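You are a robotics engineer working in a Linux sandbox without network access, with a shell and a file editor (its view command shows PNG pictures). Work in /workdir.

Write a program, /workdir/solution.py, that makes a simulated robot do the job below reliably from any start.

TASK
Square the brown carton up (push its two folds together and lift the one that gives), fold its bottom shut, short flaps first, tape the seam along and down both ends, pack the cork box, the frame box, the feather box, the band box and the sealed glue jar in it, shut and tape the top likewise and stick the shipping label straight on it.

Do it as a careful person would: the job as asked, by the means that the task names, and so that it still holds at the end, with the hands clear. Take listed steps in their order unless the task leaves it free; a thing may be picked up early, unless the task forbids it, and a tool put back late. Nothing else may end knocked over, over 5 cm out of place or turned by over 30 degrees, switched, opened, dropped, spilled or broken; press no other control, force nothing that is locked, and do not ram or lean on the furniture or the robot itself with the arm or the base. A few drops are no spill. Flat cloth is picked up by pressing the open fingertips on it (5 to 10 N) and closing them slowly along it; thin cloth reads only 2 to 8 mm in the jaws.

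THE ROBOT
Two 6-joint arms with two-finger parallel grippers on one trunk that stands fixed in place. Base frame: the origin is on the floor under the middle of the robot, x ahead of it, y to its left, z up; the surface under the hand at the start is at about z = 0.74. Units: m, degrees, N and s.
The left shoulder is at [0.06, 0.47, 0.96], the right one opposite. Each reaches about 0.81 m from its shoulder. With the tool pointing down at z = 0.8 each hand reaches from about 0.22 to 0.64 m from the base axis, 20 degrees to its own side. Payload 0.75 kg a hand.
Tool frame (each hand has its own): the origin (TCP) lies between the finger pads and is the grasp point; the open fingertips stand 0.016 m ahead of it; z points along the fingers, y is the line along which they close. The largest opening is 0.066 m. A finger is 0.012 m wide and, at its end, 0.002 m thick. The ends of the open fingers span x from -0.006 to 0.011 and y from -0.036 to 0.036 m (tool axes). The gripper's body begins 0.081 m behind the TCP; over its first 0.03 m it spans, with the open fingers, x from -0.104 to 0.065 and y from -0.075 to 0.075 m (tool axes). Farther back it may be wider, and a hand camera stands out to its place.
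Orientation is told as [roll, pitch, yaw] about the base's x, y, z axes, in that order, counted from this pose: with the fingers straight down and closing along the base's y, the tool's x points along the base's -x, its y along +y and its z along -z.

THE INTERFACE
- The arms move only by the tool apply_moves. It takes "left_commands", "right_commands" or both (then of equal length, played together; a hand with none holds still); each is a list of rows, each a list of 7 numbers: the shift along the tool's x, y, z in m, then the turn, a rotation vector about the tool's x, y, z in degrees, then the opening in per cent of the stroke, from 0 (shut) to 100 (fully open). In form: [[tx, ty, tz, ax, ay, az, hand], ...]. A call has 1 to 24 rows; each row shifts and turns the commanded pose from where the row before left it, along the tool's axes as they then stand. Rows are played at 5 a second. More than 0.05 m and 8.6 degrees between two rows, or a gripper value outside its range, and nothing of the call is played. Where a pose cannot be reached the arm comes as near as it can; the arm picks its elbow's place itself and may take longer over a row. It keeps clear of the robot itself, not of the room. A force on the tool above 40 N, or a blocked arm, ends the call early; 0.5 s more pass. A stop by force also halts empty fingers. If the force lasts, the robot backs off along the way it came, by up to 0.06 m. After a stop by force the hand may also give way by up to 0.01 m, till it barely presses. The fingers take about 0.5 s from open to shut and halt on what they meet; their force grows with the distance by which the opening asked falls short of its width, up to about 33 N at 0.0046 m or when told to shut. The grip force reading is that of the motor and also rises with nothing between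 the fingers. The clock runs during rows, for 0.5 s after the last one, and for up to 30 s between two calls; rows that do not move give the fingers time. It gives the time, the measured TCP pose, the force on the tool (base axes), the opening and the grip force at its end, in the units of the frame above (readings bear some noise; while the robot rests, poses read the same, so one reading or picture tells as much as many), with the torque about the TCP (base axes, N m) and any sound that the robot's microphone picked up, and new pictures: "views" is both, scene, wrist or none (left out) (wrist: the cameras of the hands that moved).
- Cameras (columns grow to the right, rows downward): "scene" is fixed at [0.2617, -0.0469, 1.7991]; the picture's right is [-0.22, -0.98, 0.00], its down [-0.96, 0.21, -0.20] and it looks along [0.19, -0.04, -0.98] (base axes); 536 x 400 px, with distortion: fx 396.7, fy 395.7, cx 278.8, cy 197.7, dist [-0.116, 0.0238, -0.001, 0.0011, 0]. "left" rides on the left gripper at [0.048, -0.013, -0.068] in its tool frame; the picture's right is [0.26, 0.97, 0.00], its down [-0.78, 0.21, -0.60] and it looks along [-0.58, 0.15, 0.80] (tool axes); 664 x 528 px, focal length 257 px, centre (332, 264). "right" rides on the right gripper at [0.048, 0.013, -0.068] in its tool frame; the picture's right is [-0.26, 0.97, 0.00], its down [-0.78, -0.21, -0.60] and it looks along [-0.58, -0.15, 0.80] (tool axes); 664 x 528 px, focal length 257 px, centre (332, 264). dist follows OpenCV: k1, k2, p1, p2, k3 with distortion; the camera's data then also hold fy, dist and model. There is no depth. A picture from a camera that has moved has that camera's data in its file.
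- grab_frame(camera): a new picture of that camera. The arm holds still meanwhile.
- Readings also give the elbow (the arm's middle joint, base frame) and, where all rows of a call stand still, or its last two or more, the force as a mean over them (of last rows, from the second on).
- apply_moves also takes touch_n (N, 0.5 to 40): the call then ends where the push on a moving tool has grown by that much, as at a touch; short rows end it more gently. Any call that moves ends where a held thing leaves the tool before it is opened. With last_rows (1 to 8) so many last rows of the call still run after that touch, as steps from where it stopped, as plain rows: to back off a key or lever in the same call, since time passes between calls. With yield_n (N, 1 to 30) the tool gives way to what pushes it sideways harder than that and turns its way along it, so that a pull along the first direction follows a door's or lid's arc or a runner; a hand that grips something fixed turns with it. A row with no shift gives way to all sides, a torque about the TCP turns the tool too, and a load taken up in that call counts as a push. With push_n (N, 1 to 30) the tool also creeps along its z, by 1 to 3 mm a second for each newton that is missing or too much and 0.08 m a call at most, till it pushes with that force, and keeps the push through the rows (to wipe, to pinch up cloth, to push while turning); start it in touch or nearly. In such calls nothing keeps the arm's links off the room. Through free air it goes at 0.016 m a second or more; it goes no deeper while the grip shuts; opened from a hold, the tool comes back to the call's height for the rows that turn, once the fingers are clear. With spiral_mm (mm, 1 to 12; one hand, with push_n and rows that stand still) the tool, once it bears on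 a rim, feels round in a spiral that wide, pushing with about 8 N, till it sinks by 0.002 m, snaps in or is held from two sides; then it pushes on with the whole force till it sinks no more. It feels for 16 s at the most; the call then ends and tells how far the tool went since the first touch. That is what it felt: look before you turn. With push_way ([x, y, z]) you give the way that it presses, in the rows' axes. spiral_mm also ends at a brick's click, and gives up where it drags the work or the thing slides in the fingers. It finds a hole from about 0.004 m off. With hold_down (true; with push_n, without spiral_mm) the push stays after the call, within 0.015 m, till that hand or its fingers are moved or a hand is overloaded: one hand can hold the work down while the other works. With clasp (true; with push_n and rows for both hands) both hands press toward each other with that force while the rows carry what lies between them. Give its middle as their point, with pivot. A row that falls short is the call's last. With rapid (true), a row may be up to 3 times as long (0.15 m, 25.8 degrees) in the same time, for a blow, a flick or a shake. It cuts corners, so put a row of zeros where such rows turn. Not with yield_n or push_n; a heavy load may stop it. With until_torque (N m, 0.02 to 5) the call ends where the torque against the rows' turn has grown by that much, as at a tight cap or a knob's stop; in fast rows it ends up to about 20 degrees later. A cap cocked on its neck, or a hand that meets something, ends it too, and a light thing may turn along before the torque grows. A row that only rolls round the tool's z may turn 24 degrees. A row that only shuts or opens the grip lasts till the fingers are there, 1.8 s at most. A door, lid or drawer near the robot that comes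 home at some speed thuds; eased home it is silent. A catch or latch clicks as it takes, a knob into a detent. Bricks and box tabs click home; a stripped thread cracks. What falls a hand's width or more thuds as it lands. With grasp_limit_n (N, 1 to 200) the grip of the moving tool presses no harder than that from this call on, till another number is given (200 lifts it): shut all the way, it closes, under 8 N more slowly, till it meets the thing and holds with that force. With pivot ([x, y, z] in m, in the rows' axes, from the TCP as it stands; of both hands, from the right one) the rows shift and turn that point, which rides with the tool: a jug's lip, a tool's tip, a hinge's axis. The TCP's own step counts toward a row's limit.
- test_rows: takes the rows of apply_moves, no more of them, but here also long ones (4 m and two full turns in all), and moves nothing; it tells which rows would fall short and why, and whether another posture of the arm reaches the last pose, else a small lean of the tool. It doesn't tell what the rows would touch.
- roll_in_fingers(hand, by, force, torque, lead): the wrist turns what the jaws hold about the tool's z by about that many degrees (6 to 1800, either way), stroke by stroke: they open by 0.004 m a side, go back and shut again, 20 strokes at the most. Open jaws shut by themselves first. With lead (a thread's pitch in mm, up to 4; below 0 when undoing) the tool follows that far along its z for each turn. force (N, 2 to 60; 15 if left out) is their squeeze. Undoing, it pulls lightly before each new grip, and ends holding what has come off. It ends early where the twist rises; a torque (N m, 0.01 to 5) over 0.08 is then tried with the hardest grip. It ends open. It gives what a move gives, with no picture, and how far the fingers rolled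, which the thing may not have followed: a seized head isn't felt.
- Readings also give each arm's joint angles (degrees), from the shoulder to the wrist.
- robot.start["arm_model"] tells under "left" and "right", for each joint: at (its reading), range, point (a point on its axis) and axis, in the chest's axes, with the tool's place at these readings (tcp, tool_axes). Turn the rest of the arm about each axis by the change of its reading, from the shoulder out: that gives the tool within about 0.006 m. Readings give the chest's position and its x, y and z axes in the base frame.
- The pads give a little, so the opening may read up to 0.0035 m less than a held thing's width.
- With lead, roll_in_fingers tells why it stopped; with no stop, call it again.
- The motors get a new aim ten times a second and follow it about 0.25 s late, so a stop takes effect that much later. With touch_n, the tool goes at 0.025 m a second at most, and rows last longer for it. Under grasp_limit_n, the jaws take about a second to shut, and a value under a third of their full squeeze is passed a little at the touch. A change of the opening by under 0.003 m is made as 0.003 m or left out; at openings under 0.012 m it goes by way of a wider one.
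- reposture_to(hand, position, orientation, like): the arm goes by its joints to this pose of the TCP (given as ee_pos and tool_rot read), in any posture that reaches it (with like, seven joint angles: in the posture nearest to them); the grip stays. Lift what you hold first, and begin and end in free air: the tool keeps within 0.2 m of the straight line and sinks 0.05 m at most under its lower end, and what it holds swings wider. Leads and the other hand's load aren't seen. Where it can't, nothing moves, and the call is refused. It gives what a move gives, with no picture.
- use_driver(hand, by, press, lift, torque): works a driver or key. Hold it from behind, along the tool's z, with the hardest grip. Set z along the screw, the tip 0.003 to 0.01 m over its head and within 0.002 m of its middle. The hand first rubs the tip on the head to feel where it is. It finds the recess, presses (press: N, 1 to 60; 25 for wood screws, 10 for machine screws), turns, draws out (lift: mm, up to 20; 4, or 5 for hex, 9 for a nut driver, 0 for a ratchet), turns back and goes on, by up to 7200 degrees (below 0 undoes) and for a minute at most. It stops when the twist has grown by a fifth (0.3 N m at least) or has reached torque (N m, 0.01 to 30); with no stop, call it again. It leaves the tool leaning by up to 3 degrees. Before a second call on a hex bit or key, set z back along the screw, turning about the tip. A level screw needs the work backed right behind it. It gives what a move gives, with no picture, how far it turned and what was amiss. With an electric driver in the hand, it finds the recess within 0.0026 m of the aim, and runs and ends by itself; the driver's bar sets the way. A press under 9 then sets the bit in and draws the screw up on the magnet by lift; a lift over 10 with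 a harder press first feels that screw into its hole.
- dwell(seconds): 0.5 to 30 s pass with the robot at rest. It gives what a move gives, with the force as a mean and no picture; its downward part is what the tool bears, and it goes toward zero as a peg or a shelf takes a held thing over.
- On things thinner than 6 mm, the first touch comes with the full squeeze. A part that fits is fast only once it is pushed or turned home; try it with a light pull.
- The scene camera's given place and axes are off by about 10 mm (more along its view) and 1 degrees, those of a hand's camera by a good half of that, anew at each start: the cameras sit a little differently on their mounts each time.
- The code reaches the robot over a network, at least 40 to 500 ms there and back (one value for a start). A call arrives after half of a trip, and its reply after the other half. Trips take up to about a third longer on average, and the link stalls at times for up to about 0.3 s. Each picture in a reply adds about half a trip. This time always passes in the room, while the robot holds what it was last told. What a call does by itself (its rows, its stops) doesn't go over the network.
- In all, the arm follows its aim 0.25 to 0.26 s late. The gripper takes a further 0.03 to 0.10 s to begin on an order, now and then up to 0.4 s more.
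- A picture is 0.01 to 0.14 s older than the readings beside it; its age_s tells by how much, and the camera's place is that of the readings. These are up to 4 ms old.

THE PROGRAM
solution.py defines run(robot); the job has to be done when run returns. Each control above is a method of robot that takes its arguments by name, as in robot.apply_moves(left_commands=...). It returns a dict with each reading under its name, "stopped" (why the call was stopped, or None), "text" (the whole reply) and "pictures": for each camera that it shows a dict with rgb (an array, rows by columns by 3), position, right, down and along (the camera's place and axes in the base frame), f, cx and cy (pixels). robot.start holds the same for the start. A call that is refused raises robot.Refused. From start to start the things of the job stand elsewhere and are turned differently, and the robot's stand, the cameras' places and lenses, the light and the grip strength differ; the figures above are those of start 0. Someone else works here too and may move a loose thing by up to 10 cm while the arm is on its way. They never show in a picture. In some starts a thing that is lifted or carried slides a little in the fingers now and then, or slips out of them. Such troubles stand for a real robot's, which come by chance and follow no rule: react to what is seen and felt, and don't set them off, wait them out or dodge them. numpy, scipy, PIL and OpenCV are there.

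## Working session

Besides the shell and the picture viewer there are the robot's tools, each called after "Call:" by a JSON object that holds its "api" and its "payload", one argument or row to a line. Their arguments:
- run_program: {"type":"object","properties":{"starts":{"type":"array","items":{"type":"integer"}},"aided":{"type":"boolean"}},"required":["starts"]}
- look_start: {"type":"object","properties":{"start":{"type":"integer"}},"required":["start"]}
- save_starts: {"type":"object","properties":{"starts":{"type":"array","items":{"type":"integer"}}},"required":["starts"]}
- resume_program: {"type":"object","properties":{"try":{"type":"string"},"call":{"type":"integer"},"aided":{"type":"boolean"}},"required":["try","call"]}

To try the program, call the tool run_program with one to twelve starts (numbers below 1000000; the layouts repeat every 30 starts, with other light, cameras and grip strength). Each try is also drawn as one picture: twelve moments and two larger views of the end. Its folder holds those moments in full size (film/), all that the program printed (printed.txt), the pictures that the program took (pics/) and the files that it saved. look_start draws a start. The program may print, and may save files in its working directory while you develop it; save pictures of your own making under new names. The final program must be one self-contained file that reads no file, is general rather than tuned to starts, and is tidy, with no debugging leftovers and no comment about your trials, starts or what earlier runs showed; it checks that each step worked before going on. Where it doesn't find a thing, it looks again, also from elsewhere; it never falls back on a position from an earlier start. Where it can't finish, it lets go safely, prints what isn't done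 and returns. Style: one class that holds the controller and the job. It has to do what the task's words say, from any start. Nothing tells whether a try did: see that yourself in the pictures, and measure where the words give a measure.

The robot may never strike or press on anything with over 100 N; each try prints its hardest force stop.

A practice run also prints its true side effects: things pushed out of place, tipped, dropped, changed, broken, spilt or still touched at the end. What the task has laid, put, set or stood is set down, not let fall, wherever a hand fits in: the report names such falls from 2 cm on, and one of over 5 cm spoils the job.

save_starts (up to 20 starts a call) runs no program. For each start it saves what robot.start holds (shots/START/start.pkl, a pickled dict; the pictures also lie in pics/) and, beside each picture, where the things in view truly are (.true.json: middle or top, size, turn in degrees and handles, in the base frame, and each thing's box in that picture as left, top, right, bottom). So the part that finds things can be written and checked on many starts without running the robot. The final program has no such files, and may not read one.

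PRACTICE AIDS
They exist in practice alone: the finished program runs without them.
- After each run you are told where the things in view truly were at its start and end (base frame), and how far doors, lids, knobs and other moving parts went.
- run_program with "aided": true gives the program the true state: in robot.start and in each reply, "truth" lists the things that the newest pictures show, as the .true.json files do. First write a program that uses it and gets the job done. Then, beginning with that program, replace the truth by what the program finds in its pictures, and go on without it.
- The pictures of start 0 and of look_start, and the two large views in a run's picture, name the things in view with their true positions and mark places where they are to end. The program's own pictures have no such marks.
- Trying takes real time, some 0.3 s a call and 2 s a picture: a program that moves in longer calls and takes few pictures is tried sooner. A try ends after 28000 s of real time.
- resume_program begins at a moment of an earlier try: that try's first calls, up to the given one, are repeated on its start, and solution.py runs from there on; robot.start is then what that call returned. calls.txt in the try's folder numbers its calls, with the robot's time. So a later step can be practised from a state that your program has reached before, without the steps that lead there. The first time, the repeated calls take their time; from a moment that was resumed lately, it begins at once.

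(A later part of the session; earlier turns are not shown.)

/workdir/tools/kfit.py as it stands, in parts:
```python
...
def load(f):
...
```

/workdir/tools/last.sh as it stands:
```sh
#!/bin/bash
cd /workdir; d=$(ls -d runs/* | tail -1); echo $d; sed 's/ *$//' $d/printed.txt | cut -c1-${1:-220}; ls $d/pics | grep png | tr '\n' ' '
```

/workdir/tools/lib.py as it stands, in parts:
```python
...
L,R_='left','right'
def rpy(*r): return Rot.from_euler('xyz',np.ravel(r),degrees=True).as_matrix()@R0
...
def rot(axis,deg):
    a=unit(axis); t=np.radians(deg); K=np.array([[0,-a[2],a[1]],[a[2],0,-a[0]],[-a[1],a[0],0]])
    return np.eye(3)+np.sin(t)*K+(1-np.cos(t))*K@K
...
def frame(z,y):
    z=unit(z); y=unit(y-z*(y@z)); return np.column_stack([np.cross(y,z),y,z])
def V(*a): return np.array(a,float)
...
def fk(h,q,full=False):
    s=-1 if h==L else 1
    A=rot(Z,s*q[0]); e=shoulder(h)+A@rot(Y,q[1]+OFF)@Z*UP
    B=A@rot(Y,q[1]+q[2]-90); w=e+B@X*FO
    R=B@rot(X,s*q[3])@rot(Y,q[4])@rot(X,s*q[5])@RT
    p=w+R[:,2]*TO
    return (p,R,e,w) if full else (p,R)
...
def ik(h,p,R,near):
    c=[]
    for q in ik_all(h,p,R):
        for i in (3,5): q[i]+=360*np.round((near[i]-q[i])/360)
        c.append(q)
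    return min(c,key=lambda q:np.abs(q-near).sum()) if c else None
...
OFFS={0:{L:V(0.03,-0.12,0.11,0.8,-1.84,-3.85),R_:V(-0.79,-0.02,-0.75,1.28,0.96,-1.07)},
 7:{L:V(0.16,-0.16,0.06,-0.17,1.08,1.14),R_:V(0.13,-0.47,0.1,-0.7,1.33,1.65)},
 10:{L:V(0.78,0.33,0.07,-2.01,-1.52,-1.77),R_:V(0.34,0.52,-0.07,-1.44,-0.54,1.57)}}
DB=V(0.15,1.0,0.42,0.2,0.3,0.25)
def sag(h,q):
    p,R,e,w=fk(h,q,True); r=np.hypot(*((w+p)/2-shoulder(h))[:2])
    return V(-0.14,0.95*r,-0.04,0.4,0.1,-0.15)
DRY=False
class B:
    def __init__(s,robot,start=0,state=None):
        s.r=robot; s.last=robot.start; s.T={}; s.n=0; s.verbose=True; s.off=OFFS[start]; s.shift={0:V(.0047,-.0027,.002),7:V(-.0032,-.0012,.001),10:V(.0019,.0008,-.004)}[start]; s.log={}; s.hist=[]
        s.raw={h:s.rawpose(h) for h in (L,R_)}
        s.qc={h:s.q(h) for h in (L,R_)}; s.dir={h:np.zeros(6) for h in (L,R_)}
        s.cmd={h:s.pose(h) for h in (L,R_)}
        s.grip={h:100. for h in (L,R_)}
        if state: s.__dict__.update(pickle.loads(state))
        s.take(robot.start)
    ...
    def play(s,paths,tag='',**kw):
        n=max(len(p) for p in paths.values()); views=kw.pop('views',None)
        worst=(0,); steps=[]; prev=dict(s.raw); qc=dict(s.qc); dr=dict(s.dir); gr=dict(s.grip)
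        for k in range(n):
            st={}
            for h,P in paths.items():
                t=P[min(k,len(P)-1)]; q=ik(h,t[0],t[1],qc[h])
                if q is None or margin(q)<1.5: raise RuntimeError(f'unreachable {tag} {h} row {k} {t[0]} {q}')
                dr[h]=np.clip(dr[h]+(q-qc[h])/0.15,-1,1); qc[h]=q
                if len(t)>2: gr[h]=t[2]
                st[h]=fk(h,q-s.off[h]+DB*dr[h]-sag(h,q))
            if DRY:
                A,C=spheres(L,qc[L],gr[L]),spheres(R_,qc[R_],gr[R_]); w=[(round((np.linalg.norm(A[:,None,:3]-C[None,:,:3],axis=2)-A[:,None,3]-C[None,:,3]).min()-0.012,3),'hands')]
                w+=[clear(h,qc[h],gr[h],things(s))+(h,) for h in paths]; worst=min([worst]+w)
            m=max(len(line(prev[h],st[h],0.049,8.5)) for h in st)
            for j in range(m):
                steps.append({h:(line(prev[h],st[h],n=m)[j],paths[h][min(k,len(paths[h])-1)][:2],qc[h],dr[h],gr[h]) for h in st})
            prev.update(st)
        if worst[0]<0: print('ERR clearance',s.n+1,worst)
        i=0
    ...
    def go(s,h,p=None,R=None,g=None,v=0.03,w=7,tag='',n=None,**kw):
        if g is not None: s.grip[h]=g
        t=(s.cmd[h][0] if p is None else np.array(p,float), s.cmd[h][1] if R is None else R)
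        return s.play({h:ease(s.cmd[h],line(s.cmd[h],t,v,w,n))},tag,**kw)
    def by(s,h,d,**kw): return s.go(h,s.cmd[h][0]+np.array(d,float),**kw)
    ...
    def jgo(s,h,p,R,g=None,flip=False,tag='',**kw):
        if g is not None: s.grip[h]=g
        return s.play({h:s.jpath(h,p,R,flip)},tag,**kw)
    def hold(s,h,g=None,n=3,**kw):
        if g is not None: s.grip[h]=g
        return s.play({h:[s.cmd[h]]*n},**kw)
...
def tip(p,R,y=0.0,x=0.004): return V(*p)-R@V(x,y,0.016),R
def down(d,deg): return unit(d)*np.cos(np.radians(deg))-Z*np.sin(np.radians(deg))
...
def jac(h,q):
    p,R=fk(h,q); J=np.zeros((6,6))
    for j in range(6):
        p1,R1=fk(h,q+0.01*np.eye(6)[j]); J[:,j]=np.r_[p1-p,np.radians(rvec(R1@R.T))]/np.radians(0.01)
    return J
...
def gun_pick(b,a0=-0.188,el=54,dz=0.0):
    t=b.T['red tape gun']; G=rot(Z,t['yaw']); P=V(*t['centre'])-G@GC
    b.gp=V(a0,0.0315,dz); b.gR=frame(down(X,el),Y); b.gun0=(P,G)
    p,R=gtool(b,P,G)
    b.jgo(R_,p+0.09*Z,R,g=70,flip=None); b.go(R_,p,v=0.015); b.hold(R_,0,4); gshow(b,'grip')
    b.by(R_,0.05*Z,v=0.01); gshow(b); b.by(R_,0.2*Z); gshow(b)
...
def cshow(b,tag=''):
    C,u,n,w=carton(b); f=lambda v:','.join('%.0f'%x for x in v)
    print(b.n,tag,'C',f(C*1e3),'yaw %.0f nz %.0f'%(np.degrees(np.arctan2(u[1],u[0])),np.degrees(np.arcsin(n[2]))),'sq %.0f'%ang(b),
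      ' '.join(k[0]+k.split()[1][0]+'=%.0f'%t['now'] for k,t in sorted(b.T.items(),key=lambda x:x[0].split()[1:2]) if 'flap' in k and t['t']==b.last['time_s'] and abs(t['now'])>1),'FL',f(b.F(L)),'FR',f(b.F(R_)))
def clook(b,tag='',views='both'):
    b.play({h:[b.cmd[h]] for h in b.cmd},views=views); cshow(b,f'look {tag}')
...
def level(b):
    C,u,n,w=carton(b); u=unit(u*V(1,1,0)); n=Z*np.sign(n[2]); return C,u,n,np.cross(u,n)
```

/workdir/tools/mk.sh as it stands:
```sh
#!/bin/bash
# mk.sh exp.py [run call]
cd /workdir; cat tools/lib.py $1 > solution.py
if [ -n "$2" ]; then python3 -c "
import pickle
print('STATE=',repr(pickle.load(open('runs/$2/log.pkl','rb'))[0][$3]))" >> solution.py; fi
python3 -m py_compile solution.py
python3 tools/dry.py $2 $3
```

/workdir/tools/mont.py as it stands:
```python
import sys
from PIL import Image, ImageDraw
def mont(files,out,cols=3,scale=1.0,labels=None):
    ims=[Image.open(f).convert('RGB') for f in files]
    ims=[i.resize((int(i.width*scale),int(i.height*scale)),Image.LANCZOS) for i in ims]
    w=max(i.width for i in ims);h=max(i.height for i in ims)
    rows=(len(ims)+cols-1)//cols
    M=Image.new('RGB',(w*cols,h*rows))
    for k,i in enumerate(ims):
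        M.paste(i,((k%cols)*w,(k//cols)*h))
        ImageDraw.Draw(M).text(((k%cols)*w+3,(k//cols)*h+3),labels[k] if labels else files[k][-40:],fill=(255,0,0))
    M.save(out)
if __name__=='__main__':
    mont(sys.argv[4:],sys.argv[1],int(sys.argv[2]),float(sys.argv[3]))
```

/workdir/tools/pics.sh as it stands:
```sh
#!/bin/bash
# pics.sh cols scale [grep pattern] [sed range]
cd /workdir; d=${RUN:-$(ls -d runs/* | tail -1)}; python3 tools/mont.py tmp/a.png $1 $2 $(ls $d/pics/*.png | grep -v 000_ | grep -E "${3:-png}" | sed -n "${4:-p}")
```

```bash
cd /workdir && tools/last.sh; tools/pics.sh 4 0.6 "scene|left"
```

```text
runs/037_start0
209 look  C 424,-105,868 yaw -179 nz -90 sq 87 lb=94 fb=-1 rb=91 FL 6,-5,2 FR 6,5,2
213 look  C 414,-61,868 yaw -145 nz -90 sq 89 lb=94 fb=85 bb=2 rb=90 FL 0,-0,6 FR 2,-4,6
215 look  C 415,-57,868 yaw -145 nz -90 sq 88 lb=94 fb=53 bb=2 rb=90 bt=-2 FL 3,-9,-1 FR 2,-1,5
220 look  C 405,-49,871 yaw -145 nz -88 sq 87 lb=94 fb=82 bb=2 rb=90 bt=-2 FL 3,-2,6 FR 1,1,3
223 look  C 405,-49,871 yaw -145 nz -88 sq 87 lb=94 fb=82 bb=2 rb=90 bt=-2 FL 3,-2,6 FR 6,-2,2
226 grip cmd 629,-538,771 meas-cmd 2,7,-6 true-meas -2,-7,6 slip -0,-0,-1 dq 1,1,-0,1,0,-1 F -2,1,2 M [-0.09, 0.14, 0.08] g 21.8
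227  cmd 629,-538,821 meas-cmd -3,9,-14 true-meas -1,-4,5 slip -1,1,-0 dq 1,2,0,1,-0,-1 F 1,0,-8 M [0.0, 0.21, 0.04] g 21.8
228  cmd 629,-538,1021 meas-cmd -1,4,-16 true-meas -0,-5,5 slip 1,0,-1 dq 0,1,1,-0,-0,-0 F 1,-1,-10 M [-0.2, 0.05, -0.06] g 21.8

250_left.png 250_right.png 250_scene.png 263_scene.png 267_left.png 267_right.png 267_scene.png 269_left.png 269_right.png 269_scene.png 274_left.png 274_right.png 274_scene.png 277_left.png 277_right.png 277_scene.png 
```

View /workdir/tmp/a.png

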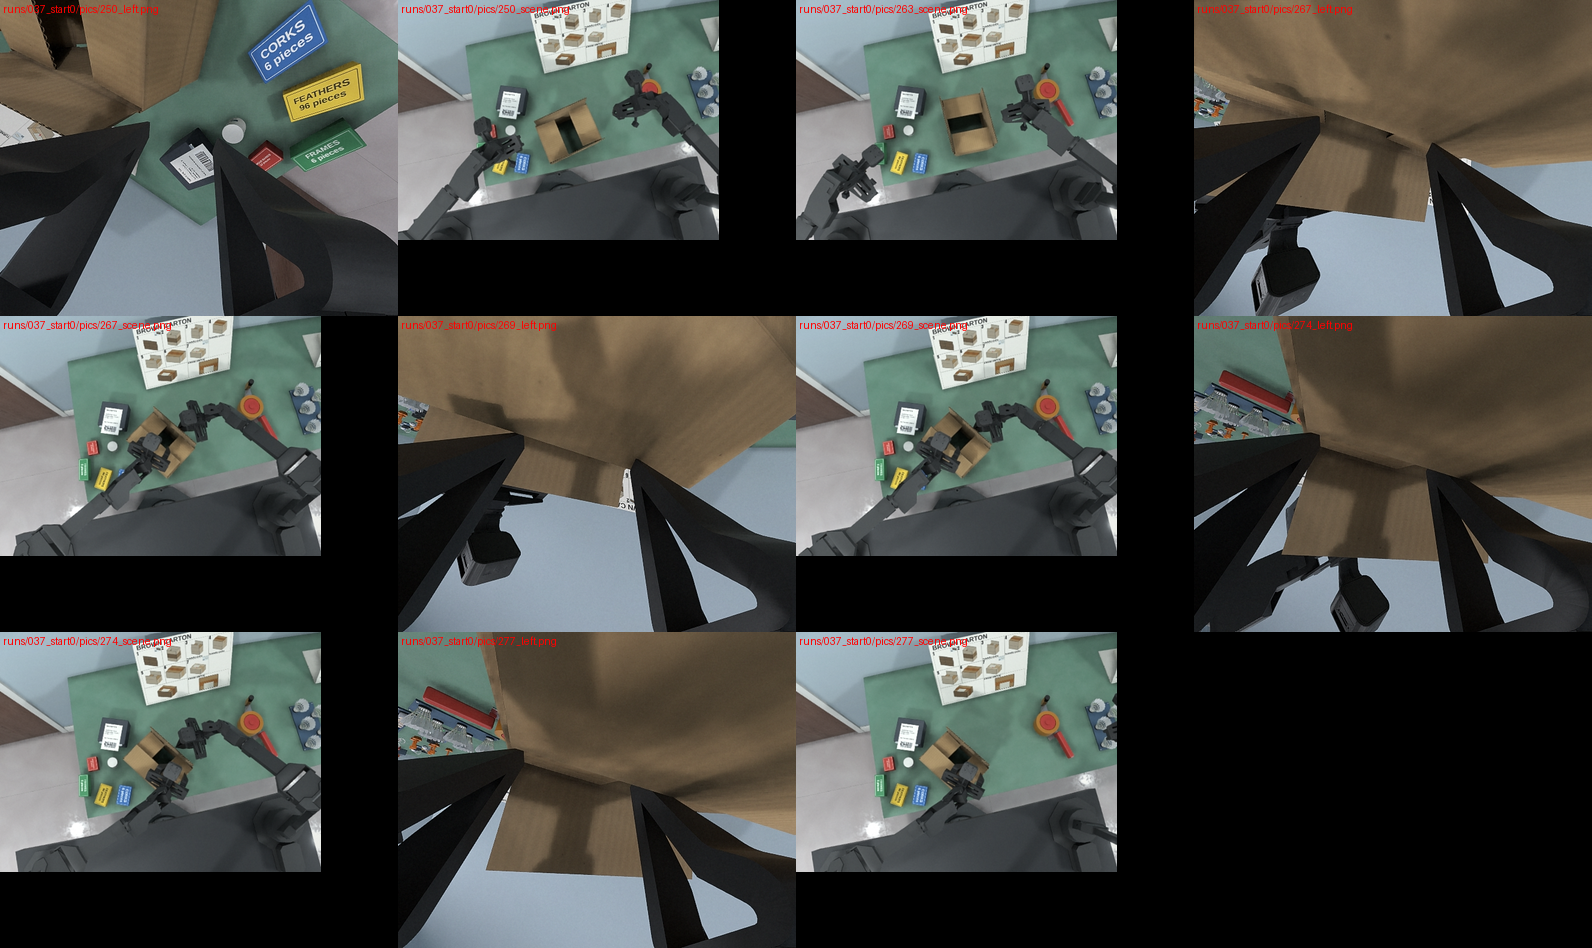

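```bash
cd /workdir && cat > exp/e25.py <<'E'
def main(b):
    b.verbose=False
    C,u,n,w=level(b)
    D={L:w,R_:-w}; Rl=frame(down(rot(Z,45)@w,45),np.cross(Z,rot(Z,45)@w))
    def at(h,a,r=0.05):
        d=D[h]; H=C-0.0767*d+0.0505*Z; e=Z*np.cos(np.radians(a))+d*np.sin(np.radians(a)); o=Z*np.sin(np.radians(a))-d*np.cos(np.radians(a))
        return tip(H+r*e+0.003*o,frame(down(d,38),np.cross(Z,d)),x=0.007)
    b.jgo(R_,*at(R_,-25),g=100); b.jgo(L,*at(L,-25),g=100)
    b.play({h:[at(h,a) for a in np.arange(-20,96,5)] for h in D}); clook(b)
    b.play({L:[at(L,a) for a in np.arange(90,30,-10)]}); clook(b)
    C,u,n,w=level(b); P=C+0.0525*Z+0.065*u
    b.go(L,*tip(P+0.07*Z-0.03*w,Rl,x=0.009)); b.go(L,*tip(P+0.06*Z-0.012*w,Rl,x=0.009)); b.go(L,*tip(P+0.02*Z-0.005*w,Rl,x=0.009),v=0.01); b.go(L,*tip(P-0.012*Z,Rl,x=0.009),v=0.005); clook(b)
    b.by(R_,0.05*Z+0.03*w); b.jgo(R_,V(0.35,-0.6,1.05),rpy(0,0,0)); clook(b)
    gun_pick(b)
E
tools/mk.sh exp/e25.py 037_start0 209
```

```text
DRY ERR clearance 225 (np.float64(-0.035), 'red tape gun', 'right')
DRY ERR clearance 226 (np.float64(-0.035), 'red tape gun', 'right')
DRY ERR clearance 227 (np.float64(-0.033), 'red tape gun', 'right')
```

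Call:
{"api": "resume_program", "payload": {
  "try": "037_start0",
  "call": 209,
  "aided": true
}}

```text
start 0: the program ran to its end; ended at 487 s after 19 calls; force stops 0; side effects: order gun is still touched; order carton front bottom is still touched; picture: runs/038_start0/film.png
truly, at the start (base frame, m): brown carton middle [0.39, -0.174, 0.742], turned -68.0 degrees; cork box middle [0.325, 0.031, 0.753], turned 174.0 degrees; brown carton inside top [0.348, -0.191, 0.818], turned -68.0 degrees; frame box middle [0.448, 0.032, 0.76], turned 171.0 degrees; feather box middle [0.336, 0.216, 0.755], turned 150.0 degrees; band box middle [0.481, 0.24, 0.754], turned 179.0 degrees; sealed glue jar middle [0.467, 0.149, 0.759], turned -27.0 degrees; shipping label middle [0.568, 0.125, 0.815], turned -110.0 degrees; brown carton left bottom flap middle [0.3, -0.178, 0.748], turned to 0.0 degrees (shut 90.0, open 0.0); brown carton left wall middle [0.378, -0.146, 0.748], turned to 2.0 degrees (shut 90.0, open 0.0); brown carton front bottom flap middle [0.307, -0.208, 0.742], turned to 0.0 degrees (shut 90.0, open 0.0); brown carton left top flap middle [0.457, -0.115, 0.748], turned to 0.0 degrees (shut 90.0, open 0.0); brown carton front top flap middle [0.472, -0.141, 0.742], turned to 0.0 degrees (shut 90.0, open 0.0); brown carton back bottom flap middle [0.363, -0.347, 0.751], turned to 0.0 degrees (shut 90.0, open 0.0); brown carton back wall middle [0.446, -0.313, 0.751], turned to 178.0 degrees (shut 90.0, open 0.0); label feeder middle [0.593, 0.116, 0.777], turned -110.0 degrees
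truly, at the end (base frame, m): brown carton middle [0.401, 0.061, 0.866], turned -174.0 degrees; cork box middle [0.315, 0.128, 0.753], turned 159.0 degrees; brown carton inside top [0.409, -0.016, 0.911], turned -174.0 degrees; frame box middle [0.393, 0.291, 0.76], turned 172.0 degrees; feather box middle [0.336, 0.216, 0.755], turned 150.0 degrees; band box middle [0.481, 0.24, 0.754], turned 179.0 degrees; sealed glue jar middle [0.467, 0.149, 0.759], turned -27.0 degrees; shipping label middle [0.568, 0.125, 0.815], turned -110.0 degrees; brown carton right bottom flap middle [0.338, -0.025, 0.913], turned to 90.3 degrees (shut 90.0, open 0.0); red tape gun middle [0.475, -0.518, 1.013], turned 14.0 degrees; brown carton back bottom flap middle [0.411, -0.09, 0.955], turned to 4.4 degrees (shut 90.0, open 0.0); brown carton right wall middle [0.3, -0.027, 0.866], turned to 87.4 degrees (shut 90.0, open 0.0); brown carton front bottom flap middle [0.405, 0.023, 0.918], turned to 88.1 degrees (shut 90.0, open 0.0); brown carton back wall middle [0.411, -0.093, 0.866], turned to 92.6 degrees (shut 90.0, open 0.0); brown carton left bottom flap middle [0.474, -0.007, 0.911], turned to 93.7 degrees (shut 90.0, open 0.0); brown carton back top flap middle [0.411, -0.093, 0.778], turned to -0.7 degrees (shut 90.0, open 0.0)
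truly, parts that move: brown carton left bottom flap turns from 90 (shut) to 0 (open) degrees: 0 at the start, 0 to 94 on the way, 93.7 at the end; brown carton left wall turns from 90 (shut) to 0 (open) degrees: 2 at the start, 2 to 87.5 on the way, 87.5 at the end; brown carton front bottom flap turns from 90 (shut) to 0 (open) degrees: 0 at the start, -1.4 to 89.6 on the way, 88.1 at the end; brown carton left top flap turns from 90 (shut) to 0 (open) degrees: 0 at the start, -0.7 to 0 on the way, -0.7 at the end; brown carton front top flap turns from 90 (shut) to 0 (open) degrees: 0 at the start, 0 to 0 on the way, 0 at the end; brown carton back bottom flap turns from 90 (shut) to 0 (open) degrees: 0 at the start, -2.2 to 4.6 on the way, 4.4 at the end; brown carton back wall turns from 90 (shut) to 0 (open) degrees: 178 at the start, 92.5 to 178 on the way, 92.6 at the end; brown carton right bottom flap turns from 90 (shut) to 0 (open) degrees: 91.3 at the start, 90.3 to 91.3 on the way, 90.3 at the end
```

```bash
cd /workdir && tools/last.sh; tools/pics.sh 4 0.6 "scene|left" '3,$p'
```

```text
runs/038_start0
213 look  C 420,-48,868 yaw -178 nz -90 sq 87 lb=94 fb=68 bb=5 rb=90 bt=-2 FL -0,0,6 FR 2,1,3
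215 look  C 417,-47,869 yaw -177 nz -90 sq 87 lb=94 fb=37 bb=5 rb=90 FL 8,-10,0 FR 1,0,3
220 look  C 412,-24,872 yaw -174 nz -86 sq 87 lb=94 fb=89 bb=4 rb=90 FL 1,-2,7 FR 2,-0,3
223 look  C 412,-24,872 yaw -174 nz -86 sq 87 lb=94 fb=90 bb=4 rb=90 FL 0,-3,6 FR 5,-1,-0
226 grip cmd 629,-538,771 meas-cmd 2,7,-7 true-meas -1,-4,7 slip -0,-0,-1 dq 1,1,-1,0,0,-0 F -4,-0,5 M [-0.19, 0.1, -0.15] g 21.8
227  cmd 629,-538,821 meas-cmd -3,8,-17 true-meas -1,-3,9 slip -2,-1,-0 dq 1,2,0,1,-0,-1 F 2,0,-7 M [-0.13, 0.23, 0.1] g 21.8
228  cmd 629,-538,1021 meas-cmd -1,6,-15 true-meas 0,-4,6 slip -1,0,-0 dq 0,1,1,0,-1,-1 F 1,-0,-8 M [-0.2, 0.07, -0.14] g 21.8

265_scene.png 269_left.png 269_right.png 269_scene.png 271_left.png 271_right.png 271_scene.png 276_left.png 276_right.png 276_scene.png 279_left.png 279_right.png 279_scene.png 
```

View /workdir/tmp/a.png

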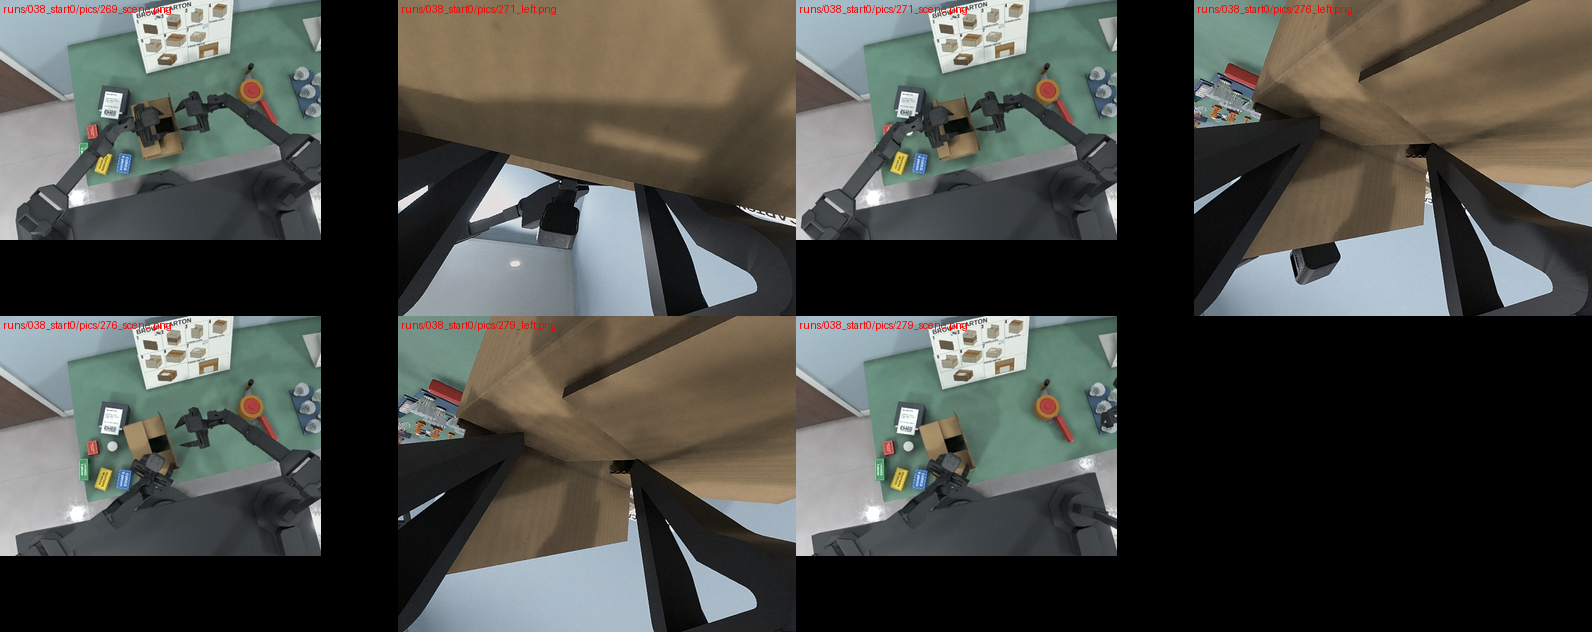

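```bash
cd /workdir && python3 - <<'E'
s=open('exp/e25.py').read()
s=s.replace("""    b.play({h:[at(h,a) for a in np.arange(-20,96,5)] for h in D}); clook(b)
""","""    b.go(R_,*at(R_,0,0.015))
    for h in D:
        b.go(h,*at(h,-15,0.06))
        for a0 in (-10,15,40,65):
            b.play({h:[at(h,a,0.06) for a in np.arange(a0+5,a0+26,5)]}); cshow(b,a0+25)
        b.by(h,-0.012*Z); clook(b)
""")
open('exp/e25.py','w').write(s)
E
tools/mk.sh exp/e25.py 037_start0 209
```

```text
DRY ERR clearance 238 (np.float64(-0.035), 'red tape gun', 'right')
DRY ERR clearance 239 (np.float64(-0.035), 'red tape gun', 'right')
DRY ERR clearance 240 (np.float64(-0.033), 'red tape gun', 'right')
```

Call:
{"api": "resume_program", "payload": {
  "try": "037_start0",
  "call": 209,
  "aided": true
}}

```text
start 0: the program ran to its end; ended at 502 s after 32 calls; force stops 0; side effects: order carton front bottom is still touched; order gun is still touched; picture: runs/039_start0/film.png
truly, at the start (base frame, m): brown carton middle [0.39, -0.174, 0.742], turned -68.0 degrees; cork box middle [0.325, 0.031, 0.753], turned 174.0 degrees; brown carton inside top [0.348, -0.191, 0.818], turned -68.0 degrees; frame box middle [0.448, 0.032, 0.76], turned 171.0 degrees; feather box middle [0.336, 0.216, 0.755], turned 150.0 degrees; band box middle [0.481, 0.24, 0.754], turned 179.0 degrees; sealed glue jar middle [0.467, 0.149, 0.759], turned -27.0 degrees; shipping label middle [0.568, 0.125, 0.815], turned -110.0 degrees; brown carton left bottom flap middle [0.3, -0.178, 0.748], turned to 0.0 degrees (shut 90.0, open 0.0); brown carton left wall middle [0.378, -0.146, 0.748], turned to 2.0 degrees (shut 90.0, open 0.0); brown carton front bottom flap middle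 [0.307, -0.208, 0.742], turned to 0.0 degrees (shut 90.0, open 0.0); brown carton left top flap middle [0.457, -0.115, 0.748], turned to 0.0 degrees (shut 90.0, open 0.0); brown carton front top flap middle [0.472, -0.141, 0.742], turned to 0.0 degrees (shut 90.0, open 0.0); brown carton back bottom flap middle [0.363, -0.347, 0.751], turned to 0.0 degrees (shut 90.0, open 0.0); brown carton back wall middle [0.446, -0.313, 0.751], turned to 178.0 degrees (shut 90.0, open 0.0); label feeder middle [0.593, 0.116, 0.777], turned -110.0 degrees
truly, at the end (base frame, m): brown carton middle [0.419, 0.047, 0.866], turned -179.0 degrees; cork box middle [0.315, 0.128, 0.753], turned 159.0 degrees; brown carton inside top [0.42, -0.029, 0.911], turned -179.0 degrees; frame box middle [0.393, 0.291, 0.76], turned 172.0 degrees; feather box middle [0.336, 0.216, 0.755], turned 150.0 degrees; band box middle [0.481, 0.24, 0.754], turned 179.0 degrees; sealed glue jar middle [0.467, 0.149, 0.759], turned -27.0 degrees; shipping label middle [0.568, 0.125, 0.815], turned -110.0 degrees; brown carton right bottom flap middle [0.348, -0.032, 0.911], turned to 92.9 degrees (shut 90.0, open 0.0); red tape gun middle [0.476, -0.517, 1.011], turned 15.0 degrees; brown carton right wall middle [0.31, -0.031, 0.866], turned to 87.4 degrees (shut 90.0, open 0.0); brown carton front bottom flap middle [0.42, 0.009, 0.917], turned to 90.4 degrees (shut 90.0, open 0.0); brown carton back bottom flap middle [0.415, -0.105, 0.955], turned to 1.4 degrees (shut 90.0, open 0.0); brown carton back wall middle [0.415, -0.106, 0.866], turned to 92.6 degrees (shut 90.0, open 0.0); brown carton left bottom flap middle [0.486, -0.027, 0.91], turned to 94.3 degrees (shut 90.0, open 0.0); brown carton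 right top flap middle [0.31, -0.031, 0.782], turned to 0.4 degrees (shut 90.0, open 0.0)
truly, parts that move: brown carton left bottom flap turns from 90 (shut) to 0 (open) degrees: 0 at the start, 0 to 100.8 on the way, 94.3 at the end; brown carton left wall turns from 90 (shut) to 0 (open) degrees: 2 at the start, 2 to 87.6 on the way, 87.4 at the end; brown carton front bottom flap turns from 90 (shut) to 0 (open) degrees: 0 at the start, -1.3 to 90.4 on the way, 90.4 at the end; brown carton left top flap turns from 90 (shut) to 0 (open) degrees: 0 at the start, -0.7 to 0 on the way, -0.7 at the end; brown carton front top flap turns from 90 (shut) to 0 (open) degrees: 0 at the start, 0 to 0 on the way, 0 at the end; brown carton back bottom flap turns from 90 (shut) to 0 (open) degrees: 0 at the start, -0.6 to 3.8 on the way, 1.4 at the end; brown carton back wall turns from 90 (shut) to 0 (open) degrees: 178 at the start, 92.4 to 178 on the way, 92.6 at the end; brown carton right bottom flap turns from 90 (shut) to 0 (open) degrees: 91.3 at the start, 90.3 to 99.3 on the way, 92.9 at the end
```

```bash
cd /workdir && tools/last.sh; tools/pics.sh 4 0.6 "scene|left" '3,$p'
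```

```text
runs/039_start0
214 15 C 425,-102,870 yaw -177 nz -89 sq 87 lb=94 fb=14 bb=1 rb=91 FL -8,12,0 FR 2,-5,2
215 40 C 425,-102,870 yaw -177 nz -89 sq 87 lb=94 fb=34 bb=1 rb=91 FL -7,12,2 FR 2,-4,2
216 65 C 427,-103,868 yaw -178 nz -90 sq 87 lb=94 fb=57 bb=1 rb=91 bt=2 FL -7,14,2 FR 2,-5,3
217 90 C 427,-103,868 yaw -178 nz -90 sq 88 lb=94 fb=78 bb=1 rb=90 bt=2 FL 5,-0,6 FR 1,-1,2
219 look  C 427,-102,868 yaw -178 nz -90 sq 88 lb=94 fb=90 bb=1 rb=90 bt=1 FL 0,-1,5 FR 1,-2,2
221 15 C 426,-92,869 yaw -178 nz -89 sq 88 lb=94 fb=90 bb=4 rb=90 FL 1,0,7 FR -6,-5,-0
222 40 C 425,-73,873 yaw -178 nz -86 sq 87 lb=94 fb=87 bb=4 rb=92 FL 1,-2,5 FR -6,-5,0
223 65 C 424,-58,877 yaw -178 nz -81 sq 87 lb=101 fb=83 bb=2 rb=99 FL 1,-1,5 FR -4,-5,1
224 90 C 423,-39,868 yaw 180 nz -90 sq 87 lb=98 fb=76 bb=1 rb=98 FL 2,-0,5 FR 2,-2,2
226 look  C 423,-36,868 yaw 180 nz -90 sq 88 lb=94 fb=76 bb=1 rb=90 bt=-1 FL 2,1,3 FR -2,-4,9
228 look  C 422,-32,868 yaw -179 nz -90 sq 87 lb=94 fb=51 bb=1 rb=93 FL 9,-10,-1 FR 1,0,1
233 look  C 422,-32,868 yaw -179 nz -90 sq 87 lb=94 fb=90 bb=1 rb=93 FL 1,-3,6 FR 0,-1,2
236 look  C 422,-32,868 yaw -179 nz -90 sq 87 lb=94 fb=90 bb=1 rb=93 FL 1,-2,8 FR 0,1,-4
239 grip cmd 629,-538,771 meas-cmd 3,7,-6 true-meas -2,-2,6 slip -1,-0,0 dq 1,1,-0,2,0,-2 F -4,-0,5 M [0.07, 0.05, 0.03] g 21.8
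240  cmd 629,-538,821 meas-cmd -2,6,-15 true-meas -1,-1,6 slip -1,0,0 dq 1,2,0,3,-0,-3 F 2,-1,-7 M [0.01, 0.18, 0.1] g 21.8
241  cmd 629,-538,1021 meas-cmd -1,7,-18 true-meas 1,-4,7 slip -0,-0,-0 dq 1,1,1,0,-1,-1 F 2,-0,-8 M [-0.22, 0.09, -0.13] g 21.8

266_scene.png 276_left.png 276_right.png 276_scene.png 283_left.png 283_right.png 283_scene.png 285_left.png 285_right.png 285_scene.png 290_left.png 290_right.png 290_scene.png 293_left.png 293_right.png 293_scene.png 
```

```bash
cd /workdir && python3 - <<'E'
s=open('tools/lib.py').read()
s=s.replace("""        s.grip={h:100. for h in (L,R_)}
""","""        s.grip={h:100. for h in (L,R_)}; s.force={h:np.zeros(3) for h in (L,R_)}; s.f0=dict(s.force); s.fat={h:V(0,0,0.016) for h in (L,R_)}; s.load={}
""")
s=s.replace("""                st[h]=fk(h,q-s.off[h]+DB*dr[h]-sag(h,q))
""","""                F=t[3] if len(t)>3 else s.f0[h]+(s.force[h]-s.f0[h])*(k+1)/n; W=np.r_[F,np.cross(t[1]@s.fat[h],F)]; fo[h]=F
                if h in s.load: m,at=s.load[h]; W=W+np.r_[m*Z,np.cross(t[1]@at,m*Z)]
                dq=jac(h,q).T@W/KJ if W.any() else 0*KJ; dr[h]=np.clip(dr[h]+(dq-s.__dict__.setdefault('dq',{}).get(h,dq))/0.15*0,-1,1)
                st[h]=fk(h,q-s.off[h]+DB*dr[h]-sag(h,q)+dq)
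""").replace("worst=(0,); steps=[];","worst=(0,); fo={}; steps=[];").replace("""        i=0
        while""","""        i=0; s.f0.update(fo); s.force.update(fo)
        while""").replace("DRY=False","DRY=False; KJ=V(2.8,2.2,3.9,.4,1,.06)")
s+='''def press(b,h,F,n=5,**kw):
    b.force[h]=V(*F); return b.hold(h,n=n,**kw)
'''
open('tools/lib.py','w').write(s)
s=open('exp/e25.py').read()
s=s.replace("b.by(h,-0.012*Z); clook(b)","press(b,h,-11*Z); clook(b)").replace("    b.play({L:[at(L,a) for a in np.arange(90,30,-10)]})","    press(b,L,0*Z); b.play({L:[at(L,a) for a in np.arange(90,30,-10)]})").replace("b.go(L,*tip(P-0.012*Z,Rl,x=0.009),v=0.005)","b.go(L,*tip(P,Rl,x=0.009),v=0.005); press(b,L,-13*Z)").replace("    b.by(R_,0.05*Z+0.03*w)","    press(b,R_,0*Z); b.by(R_,0.05*Z+0.03*w)")
open('exp/e25.py','w').write(s)
E
tools/mk.sh exp/e25.py 037_start0 209
```

```text
DRY ERR clearance 241 (np.float64(-0.035), 'red tape gun', 'right')
DRY ERR clearance 242 (np.float64(-0.035), 'red tape gun', 'right')
DRY ERR clearance 243 (np.float64(-0.033), 'red tape gun', 'right')
```

Call:
{"api": "resume_program", "payload": {
  "try": "037_start0",
  "call": 209,
  "aided": true
}}

```text
start 0: the program ran to its end; ended at 474 s after 18 calls; force stops 1, the hardest at 43 N; side effects: order carton back bottom is still touched; order carton front bottom is still touched; picture: runs/040_start0/film.png
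truly, at the start (base frame, m): brown carton middle [0.39, -0.174, 0.742], turned -68.0 degrees; cork box middle [0.325, 0.031, 0.753], turned 174.0 degrees; brown carton inside top [0.348, -0.191, 0.818], turned -68.0 degrees; frame box middle [0.448, 0.032, 0.76], turned 171.0 degrees; feather box middle [0.336, 0.216, 0.755], turned 150.0 degrees; band box middle [0.481, 0.24, 0.754], turned 179.0 degrees; sealed glue jar middle [0.467, 0.149, 0.759], turned -27.0 degrees; shipping label middle [0.568, 0.125, 0.815], turned -110.0 degrees; brown carton left bottom flap middle [0.3, -0.178, 0.748], turned to 0.0 degrees (shut 90.0, open 0.0); brown carton left wall middle [0.378, -0.146, 0.748], turned to 2.0 degrees (shut 90.0, open 0.0); brown carton front bottom flap middle [0.307, -0.208, 0.742], turned to 0.0 degrees (shut 90.0, open 0.0); brown carton left top flap middle [0.457, -0.115, 0.748], turned to 0.0 degrees (shut 90.0, open 0.0); brown carton front top flap middle [0.472, -0.141, 0.742], turned to 0.0 degrees (shut 90.0, open 0.0); brown carton back bottom flap middle [0.363, -0.347, 0.751], turned to 0.0 degrees (shut 90.0, open 0.0); brown carton back wall middle [0.446, -0.313, 0.751], turned to 178.0 degrees (shut 90.0, open 0.0); label feeder middle [0.593, 0.116, 0.777], turned -110.0 degrees
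truly, at the end (base frame, m): cork box middle [0.315, 0.128, 0.753], turned 159.0 degrees; brown carton inside top [0.424, -0.074, 0.91], turned -178.0 degrees; frame box middle [0.393, 0.291, 0.76], turned 172.0 degrees; feather box middle [0.336, 0.216, 0.755], turned 150.0 degrees; band box middle [0.481, 0.24, 0.754], turned 179.0 degrees; shipping label middle [0.568, 0.125, 0.815], turned -110.0 degrees; brown carton back bottom flap middle [0.419, -0.115, 0.928], turned to 72.1 degrees (shut 90.0, open 0.0); brown carton front bottom flap middle [0.423, -0.036, 0.916], turned to 90.5 degrees (shut 90.0, open 0.0); brown carton right bottom flap middle [0.352, -0.078, 0.911], turned to 91.8 degrees (shut 90.0, open 0.0); brown carton left bottom flap middle [0.49, -0.071, 0.908], turned to 97.0 degrees (shut 90.0, open 0.0); brown carton back wall middle [0.42, -0.152, 0.866], turned to 92.4 degrees (shut 90.0, open 0.0); brown carton right wall middle [0.314, -0.079, 0.866], turned to 87.6 degrees (shut 90.0, open 0.0); brown carton right top flap middle [0.314, -0.079, 0.781], turned to 0.4 degrees (shut 90.0, open 0.0); label feeder middle [0.593, 0.116, 0.777], turned -110.0 degrees; leaflet middle [0.813, -0.256, 0.873], turned -87.0 degrees; red tape gun middle [0.476, -0.519, 0.769], turned 13.0 degrees
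truly, parts that move: brown carton left bottom flap turns from 90 (shut) to 0 (open) degrees: 0 at the start, 0 to 97 on the way, 97 at the end; brown carton left wall turns from 90 (shut) to 0 (open) degrees: 2 at the start, 2 to 87.7 on the way, 87.7 at the end; brown carton front bottom flap turns from 90 (shut) to 0 (open) degrees: 0 at the start, -1.3 to 90.5 on the way, 90.5 at the end; brown carton left top flap turns from 90 (shut) to 0 (open) degrees: 0 at the start, 0 to 0 on the way, 0 at the end; brown carton front top flap turns from 90 (shut) to 0 (open) degrees: 0 at the start, 0 to 0 on the way, 0 at the end; brown carton back bottom flap turns from 90 (shut) to 0 (open) degrees: 0 at the start, -0.6 to 72.2 on the way, 72.1 at the end; brown carton back wall turns from 90 (shut) to 0 (open) degrees: 178 at the start, 92.3 to 178 on the way, 92.4 at the end; brown carton right bottom flap turns from 90 (shut) to 0 (open) degrees: 91.3 at the start, 90.9 to 92.1 on the way, 91.8 at the end
```

```bash
cd /workdir && tools/last.sh; tools/pics.sh 4 0.6 "scene|left" '3,$p'
```

```text
runs/040_start0
214 15 C 425,-102,869 yaw -177 nz -89 sq 87 lb=94 fb=14 bb=1 rb=91 FL -7,12,-0 FR 2,-5,2
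215 40 C 425,-102,869 yaw -177 nz -89 sq 87 lb=94 fb=34 bb=1 rb=91 FL -8,13,1 FR 2,-5,2
216 65 C 427,-103,868 yaw -178 nz -90 sq 87 lb=94 fb=57 bb=1 rb=91 bt=2 FL -8,13,3 FR 2,-5,3
217 90 C 427,-103,868 yaw -178 nz -90 sq 87 lb=94 fb=79 bb=1 rb=91 bt=2 FL 2,3,6 FR 2,-2,2
219 look  C 427,-102,868 yaw -178 nz -90 sq 88 lb=94 fb=90 bb=1 rb=91 bt=1 FL 4,-3,23 FR 1,-1,1
221 15 C 426,-93,868 yaw -178 nz -90 sq 88 lb=94 fb=90 bb=5 rb=91 bt=-5 FL 3,-2,21 FR -6,-6,-0
222 40 C 426,-80,868 yaw -178 nz -90 sq 88 lb=96 fb=90 bb=13 rb=92 bt=-2 FL 1,0,21 FR -6,-9,2
223 65 C 425,-78,867 yaw -178 nz -89 sq 88 lb=96 fb=90 bb=38 rb=92 bt=-3 FL 0,1,21 FR -2,-10,10
224 90 C 425,-78,867 yaw -178 nz -89 sq 88 lb=96 fb=90 bb=72 rb=92 bt=-3 FL 0,3,22 FR 0,-8,16
226 look  C 425,-78,867 yaw -178 nz -89 sq 88 lb=97 fb=90 bb=72 rb=92 FL 2,1,18 FR 2,-3,36
NOTE 227 ['stops so far: 1, the hardest at 43 N', 'stopped in row 4 (right hand): the force on the tool passed its limit at 43 N (the readings are from after the stop); the commanded pose is now the measured one']
ERR RuntimeError('STOP stopped in row 4 (right hand): the force on the tool passed its limit at 43 N (the readings are from after the stop); the commanded pose is now the measured one') [171, 339, 324, 156, 132]

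266_scene.png 276_left.png 276_right.png 276_scene.png 283_left.png 283_right.png 283_scene.png 
```

```bash
cd /workdir && tools/pics.sh 3 0.8 "276|283"; cat tools/hist.py; python3 tools/hist.py 040_start0 212 227
```

```text
import pickle,sys,glob,numpy as np
d=sorted(glob.glob('/workdir/runs/*'))[-1] if sys.argv[1]=='-' else glob.glob(f'/workdir/runs/{sys.argv[1]}*')[0]
log,h=pickle.load(open(d+'/log.pkl','rb'))
std=('time_s','left_','right_','chest','left joints allow','right joints allow')
for n,t,r,c in h:
    x=[l for l in r['text'].split('\n') if not l.startswith(std)]
    if x and int(sys.argv[2])<=n<=int(sys.argv[3]): print(n,[l[:400] for l in x])
227 ['stops so far: 1, the hardest at 43 N', 'stopped in row 4 (right hand): the force on the tool passed its limit at 43 N (the readings are from after the stop); the commanded pose is now the measured one']
```

View /workdir/tmp/a.png

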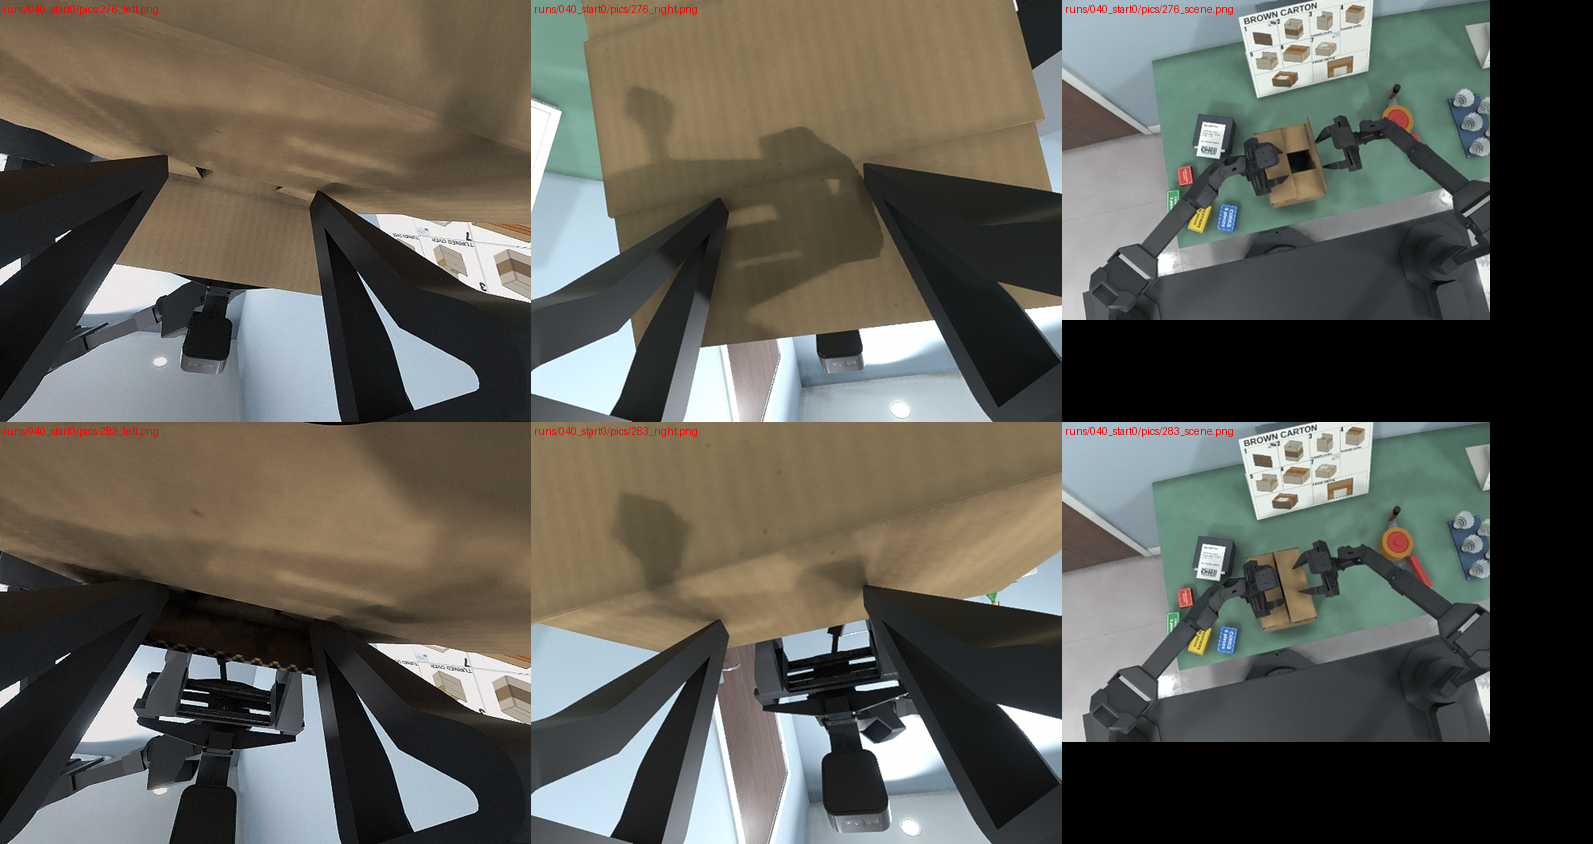

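```bash
cd /workdir && cat > tools/tau.py <<'E'
import pickle,sys,glob; sys.path.insert(0,'/workdir/tools')
from lib import *
d=sorted(glob.glob('/workdir/runs/*'))[-1] if sys.argv[1]=='-' else glob.glob(f'/workdir/runs/{sys.argv[1]}*')[0]
log,H=pickle.load(open(d+'/log.pkl','rb')); f=lambda v,n=1:','.join(f'{x:.{n}f}' for x in v)
for n,t,r,c in H:
    if int(sys.argv[2])<=n<=int(sys.argv[3]):
        s=str(n)
        for h in (L,R_):
            q=np.delete(r[h+'_joint angles'],2); tau=jac(h,q).T@np.r_[r[h+'_ft_force'],r[h+'_moment']]; st=pickle.loads(log[n]); qr=ik(h,*st['raw'][h],q)
            p,R=fk(h,q+OFFS[0][h]); s+=f" | tau {f(tau)} dq {f(q-qr)} e {f((p-c[h][0])*1e3,0)}"
        print(s)
E
python3 tools/tau.py 040 211 226
```

```text
211 | tau 1.2,0.1,2.2,-0.4,1.7,-0.0 dq -0.1,-1.0,0.7,0.2,0.6,-0.3 e -1,2,3 | tau 0.0,-0.4,-0.4,0.1,-0.2,-0.0 dq 0.2,0.4,-0.4,0.0,-0.6,-0.2 e 0,1,-8
212 | tau 1.1,-0.1,1.9,-0.4,1.5,-0.0 dq -0.1,-1.0,0.7,0.3,0.6,-0.4 e -1,2,3 | tau -0.5,-1.1,-0.9,0.2,0.1,-0.0 dq -0.1,0.3,-0.3,0.2,-0.2,-0.5 e -0,1,-9
213 | tau 1.0,1.0,2.2,-0.4,1.1,0.0 dq -0.4,-0.1,0.7,0.7,0.1,-0.5 e -2,2,1 | tau -0.4,-1.5,-1.2,0.3,0.1,-0.0 dq -0.1,0.3,-0.3,0.3,-0.2,-0.6 e -0,1,-8
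214 | tau -0.9,-0.1,2.7,-0.8,1.9,-0.1 dq -0.8,-1.1,0.7,0.4,0.4,-0.7 e 2,5,4 | tau -2.3,-0.9,-0.7,-0.2,-0.2,-0.0 dq -0.4,0.4,-0.3,0.2,-0.3,-0.9 e 2,-1,-9
215 | tau -0.3,-1.1,2.4,-0.5,2.2,-0.0 dq -0.9,-1.4,1.0,0.6,0.3,-1.1 e 4,5,5 | tau -2.3,-1.0,-0.8,-0.1,-0.2,-0.0 dq -0.4,0.4,-0.3,0.2,-0.3,-0.9 e 2,-1,-9
216 | tau -0.4,-2.1,1.6,-0.4,1.9,0.0 dq -0.9,-1.2,0.4,-0.3,0.4,0.4 e 6,5,7 | tau -2.3,-1.1,-0.7,-0.0,-0.3,0.1 dq -0.4,0.4,-0.3,0.2,-0.3,-0.6 e 2,-1,-9
217 | tau -2.1,-3.9,-2.2,0.2,-0.5,-0.1 dq -0.7,-1.4,-0.6,0.0,0.2,-0.4 e 5,2,13 | tau -0.9,-0.8,-0.8,0.1,-0.1,-0.0 dq -0.4,0.4,-0.3,0.2,-0.3,-0.6 e 2,-1,-9
218 | tau -0.6,-15.3,-10.5,2.2,-2.2,-0.3 dq -0.1,-3.9,-1.5,2.1,-0.5,-1.5 e -1,0,-1 | tau -0.4,-1.2,-0.9,0.3,0.1,0.0 dq -0.2,0.4,-0.3,0.2,-0.3,-0.6 e 1,-0,-9
219 | tau -0.9,-15.5,-10.7,2.2,-2.3,-0.3 dq -0.1,-3.9,-1.5,2.1,-0.5,-1.5 e -1,0,-1 | tau -0.5,-0.6,-0.6,0.0,-0.1,-0.0 dq -0.2,0.4,-0.3,0.2,-0.3,-0.6 e 1,-0,-9
220 | tau -0.2,-16.3,-11.1,2.3,-2.2,-0.4 dq -0.1,-3.9,-1.5,2.1,-0.5,-1.5 e -1,0,-1 | tau 0.1,2.0,1.3,-0.4,-0.4,0.0 dq 0.2,2.4,0.4,0.4,-0.7,-0.9 e 1,1,-8
221 | tau -0.7,-14.0,-9.4,2.0,-1.9,-0.2 dq -0.1,-3.9,-1.5,1.9,-0.5,-1.4 e -0,1,-2 | tau -0.2,0.1,2.1,-0.9,1.2,-0.0 dq -0.4,0.4,-0.1,-0.5,0.0,-0.3 e 4,-1,-7
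222 | tau -1.1,-14.2,-9.1,1.7,-1.9,-0.3 dq -0.1,-3.7,-1.4,1.4,-0.5,-1.5 e -0,2,-5 | tau -1.2,-0.8,2.0,-1.1,1.4,-0.1 dq -1.1,0.3,0.1,-0.9,0.2,-0.3 e 6,-7,-8
223 | tau -0.8,-13.7,-8.6,1.6,-1.7,-0.3 dq -0.2,-3.7,-1.3,1.2,-0.5,-1.5 e 0,3,-6 | tau -2.6,-4.3,-1.2,0.1,1.0,0.1 dq -1.2,-0.2,-0.5,-0.1,0.4,0.0 e 7,-6,-1
224 | tau -1.4,-14.5,-8.7,1.7,-1.5,-0.4 dq -0.2,-3.7,-1.3,1.2,-0.4,-1.5 e 0,3,-7 | tau -2.6,-7.2,-3.8,1.3,1.0,0.3 dq -1.0,-1.1,-1.1,1.1,0.6,0.2 e 7,-2,10
225 | tau -0.8,-12.7,-8.1,1.5,-1.4,-0.4 dq -0.2,-3.7,-1.3,1.2,-0.4,-1.5 e 0,3,-7 | tau -2.3,-16.5,-10.8,4.7,1.9,0.9 dq -1.0,-3.5,-2.0,4.3,0.8,1.9 e 8,-2,9
226 | tau -1.3,-12.0,-7.6,1.4,-1.3,-0.4 dq -0.2,-3.7,-1.3,1.2,-0.4,-1.5 e 0,3,-7 | tau -1.6,-16.2,-10.6,4.7,2.0,0.9 dq -0.9,-3.5,-2.0,4.3,0.8,2.0 e 7,-2,9
```

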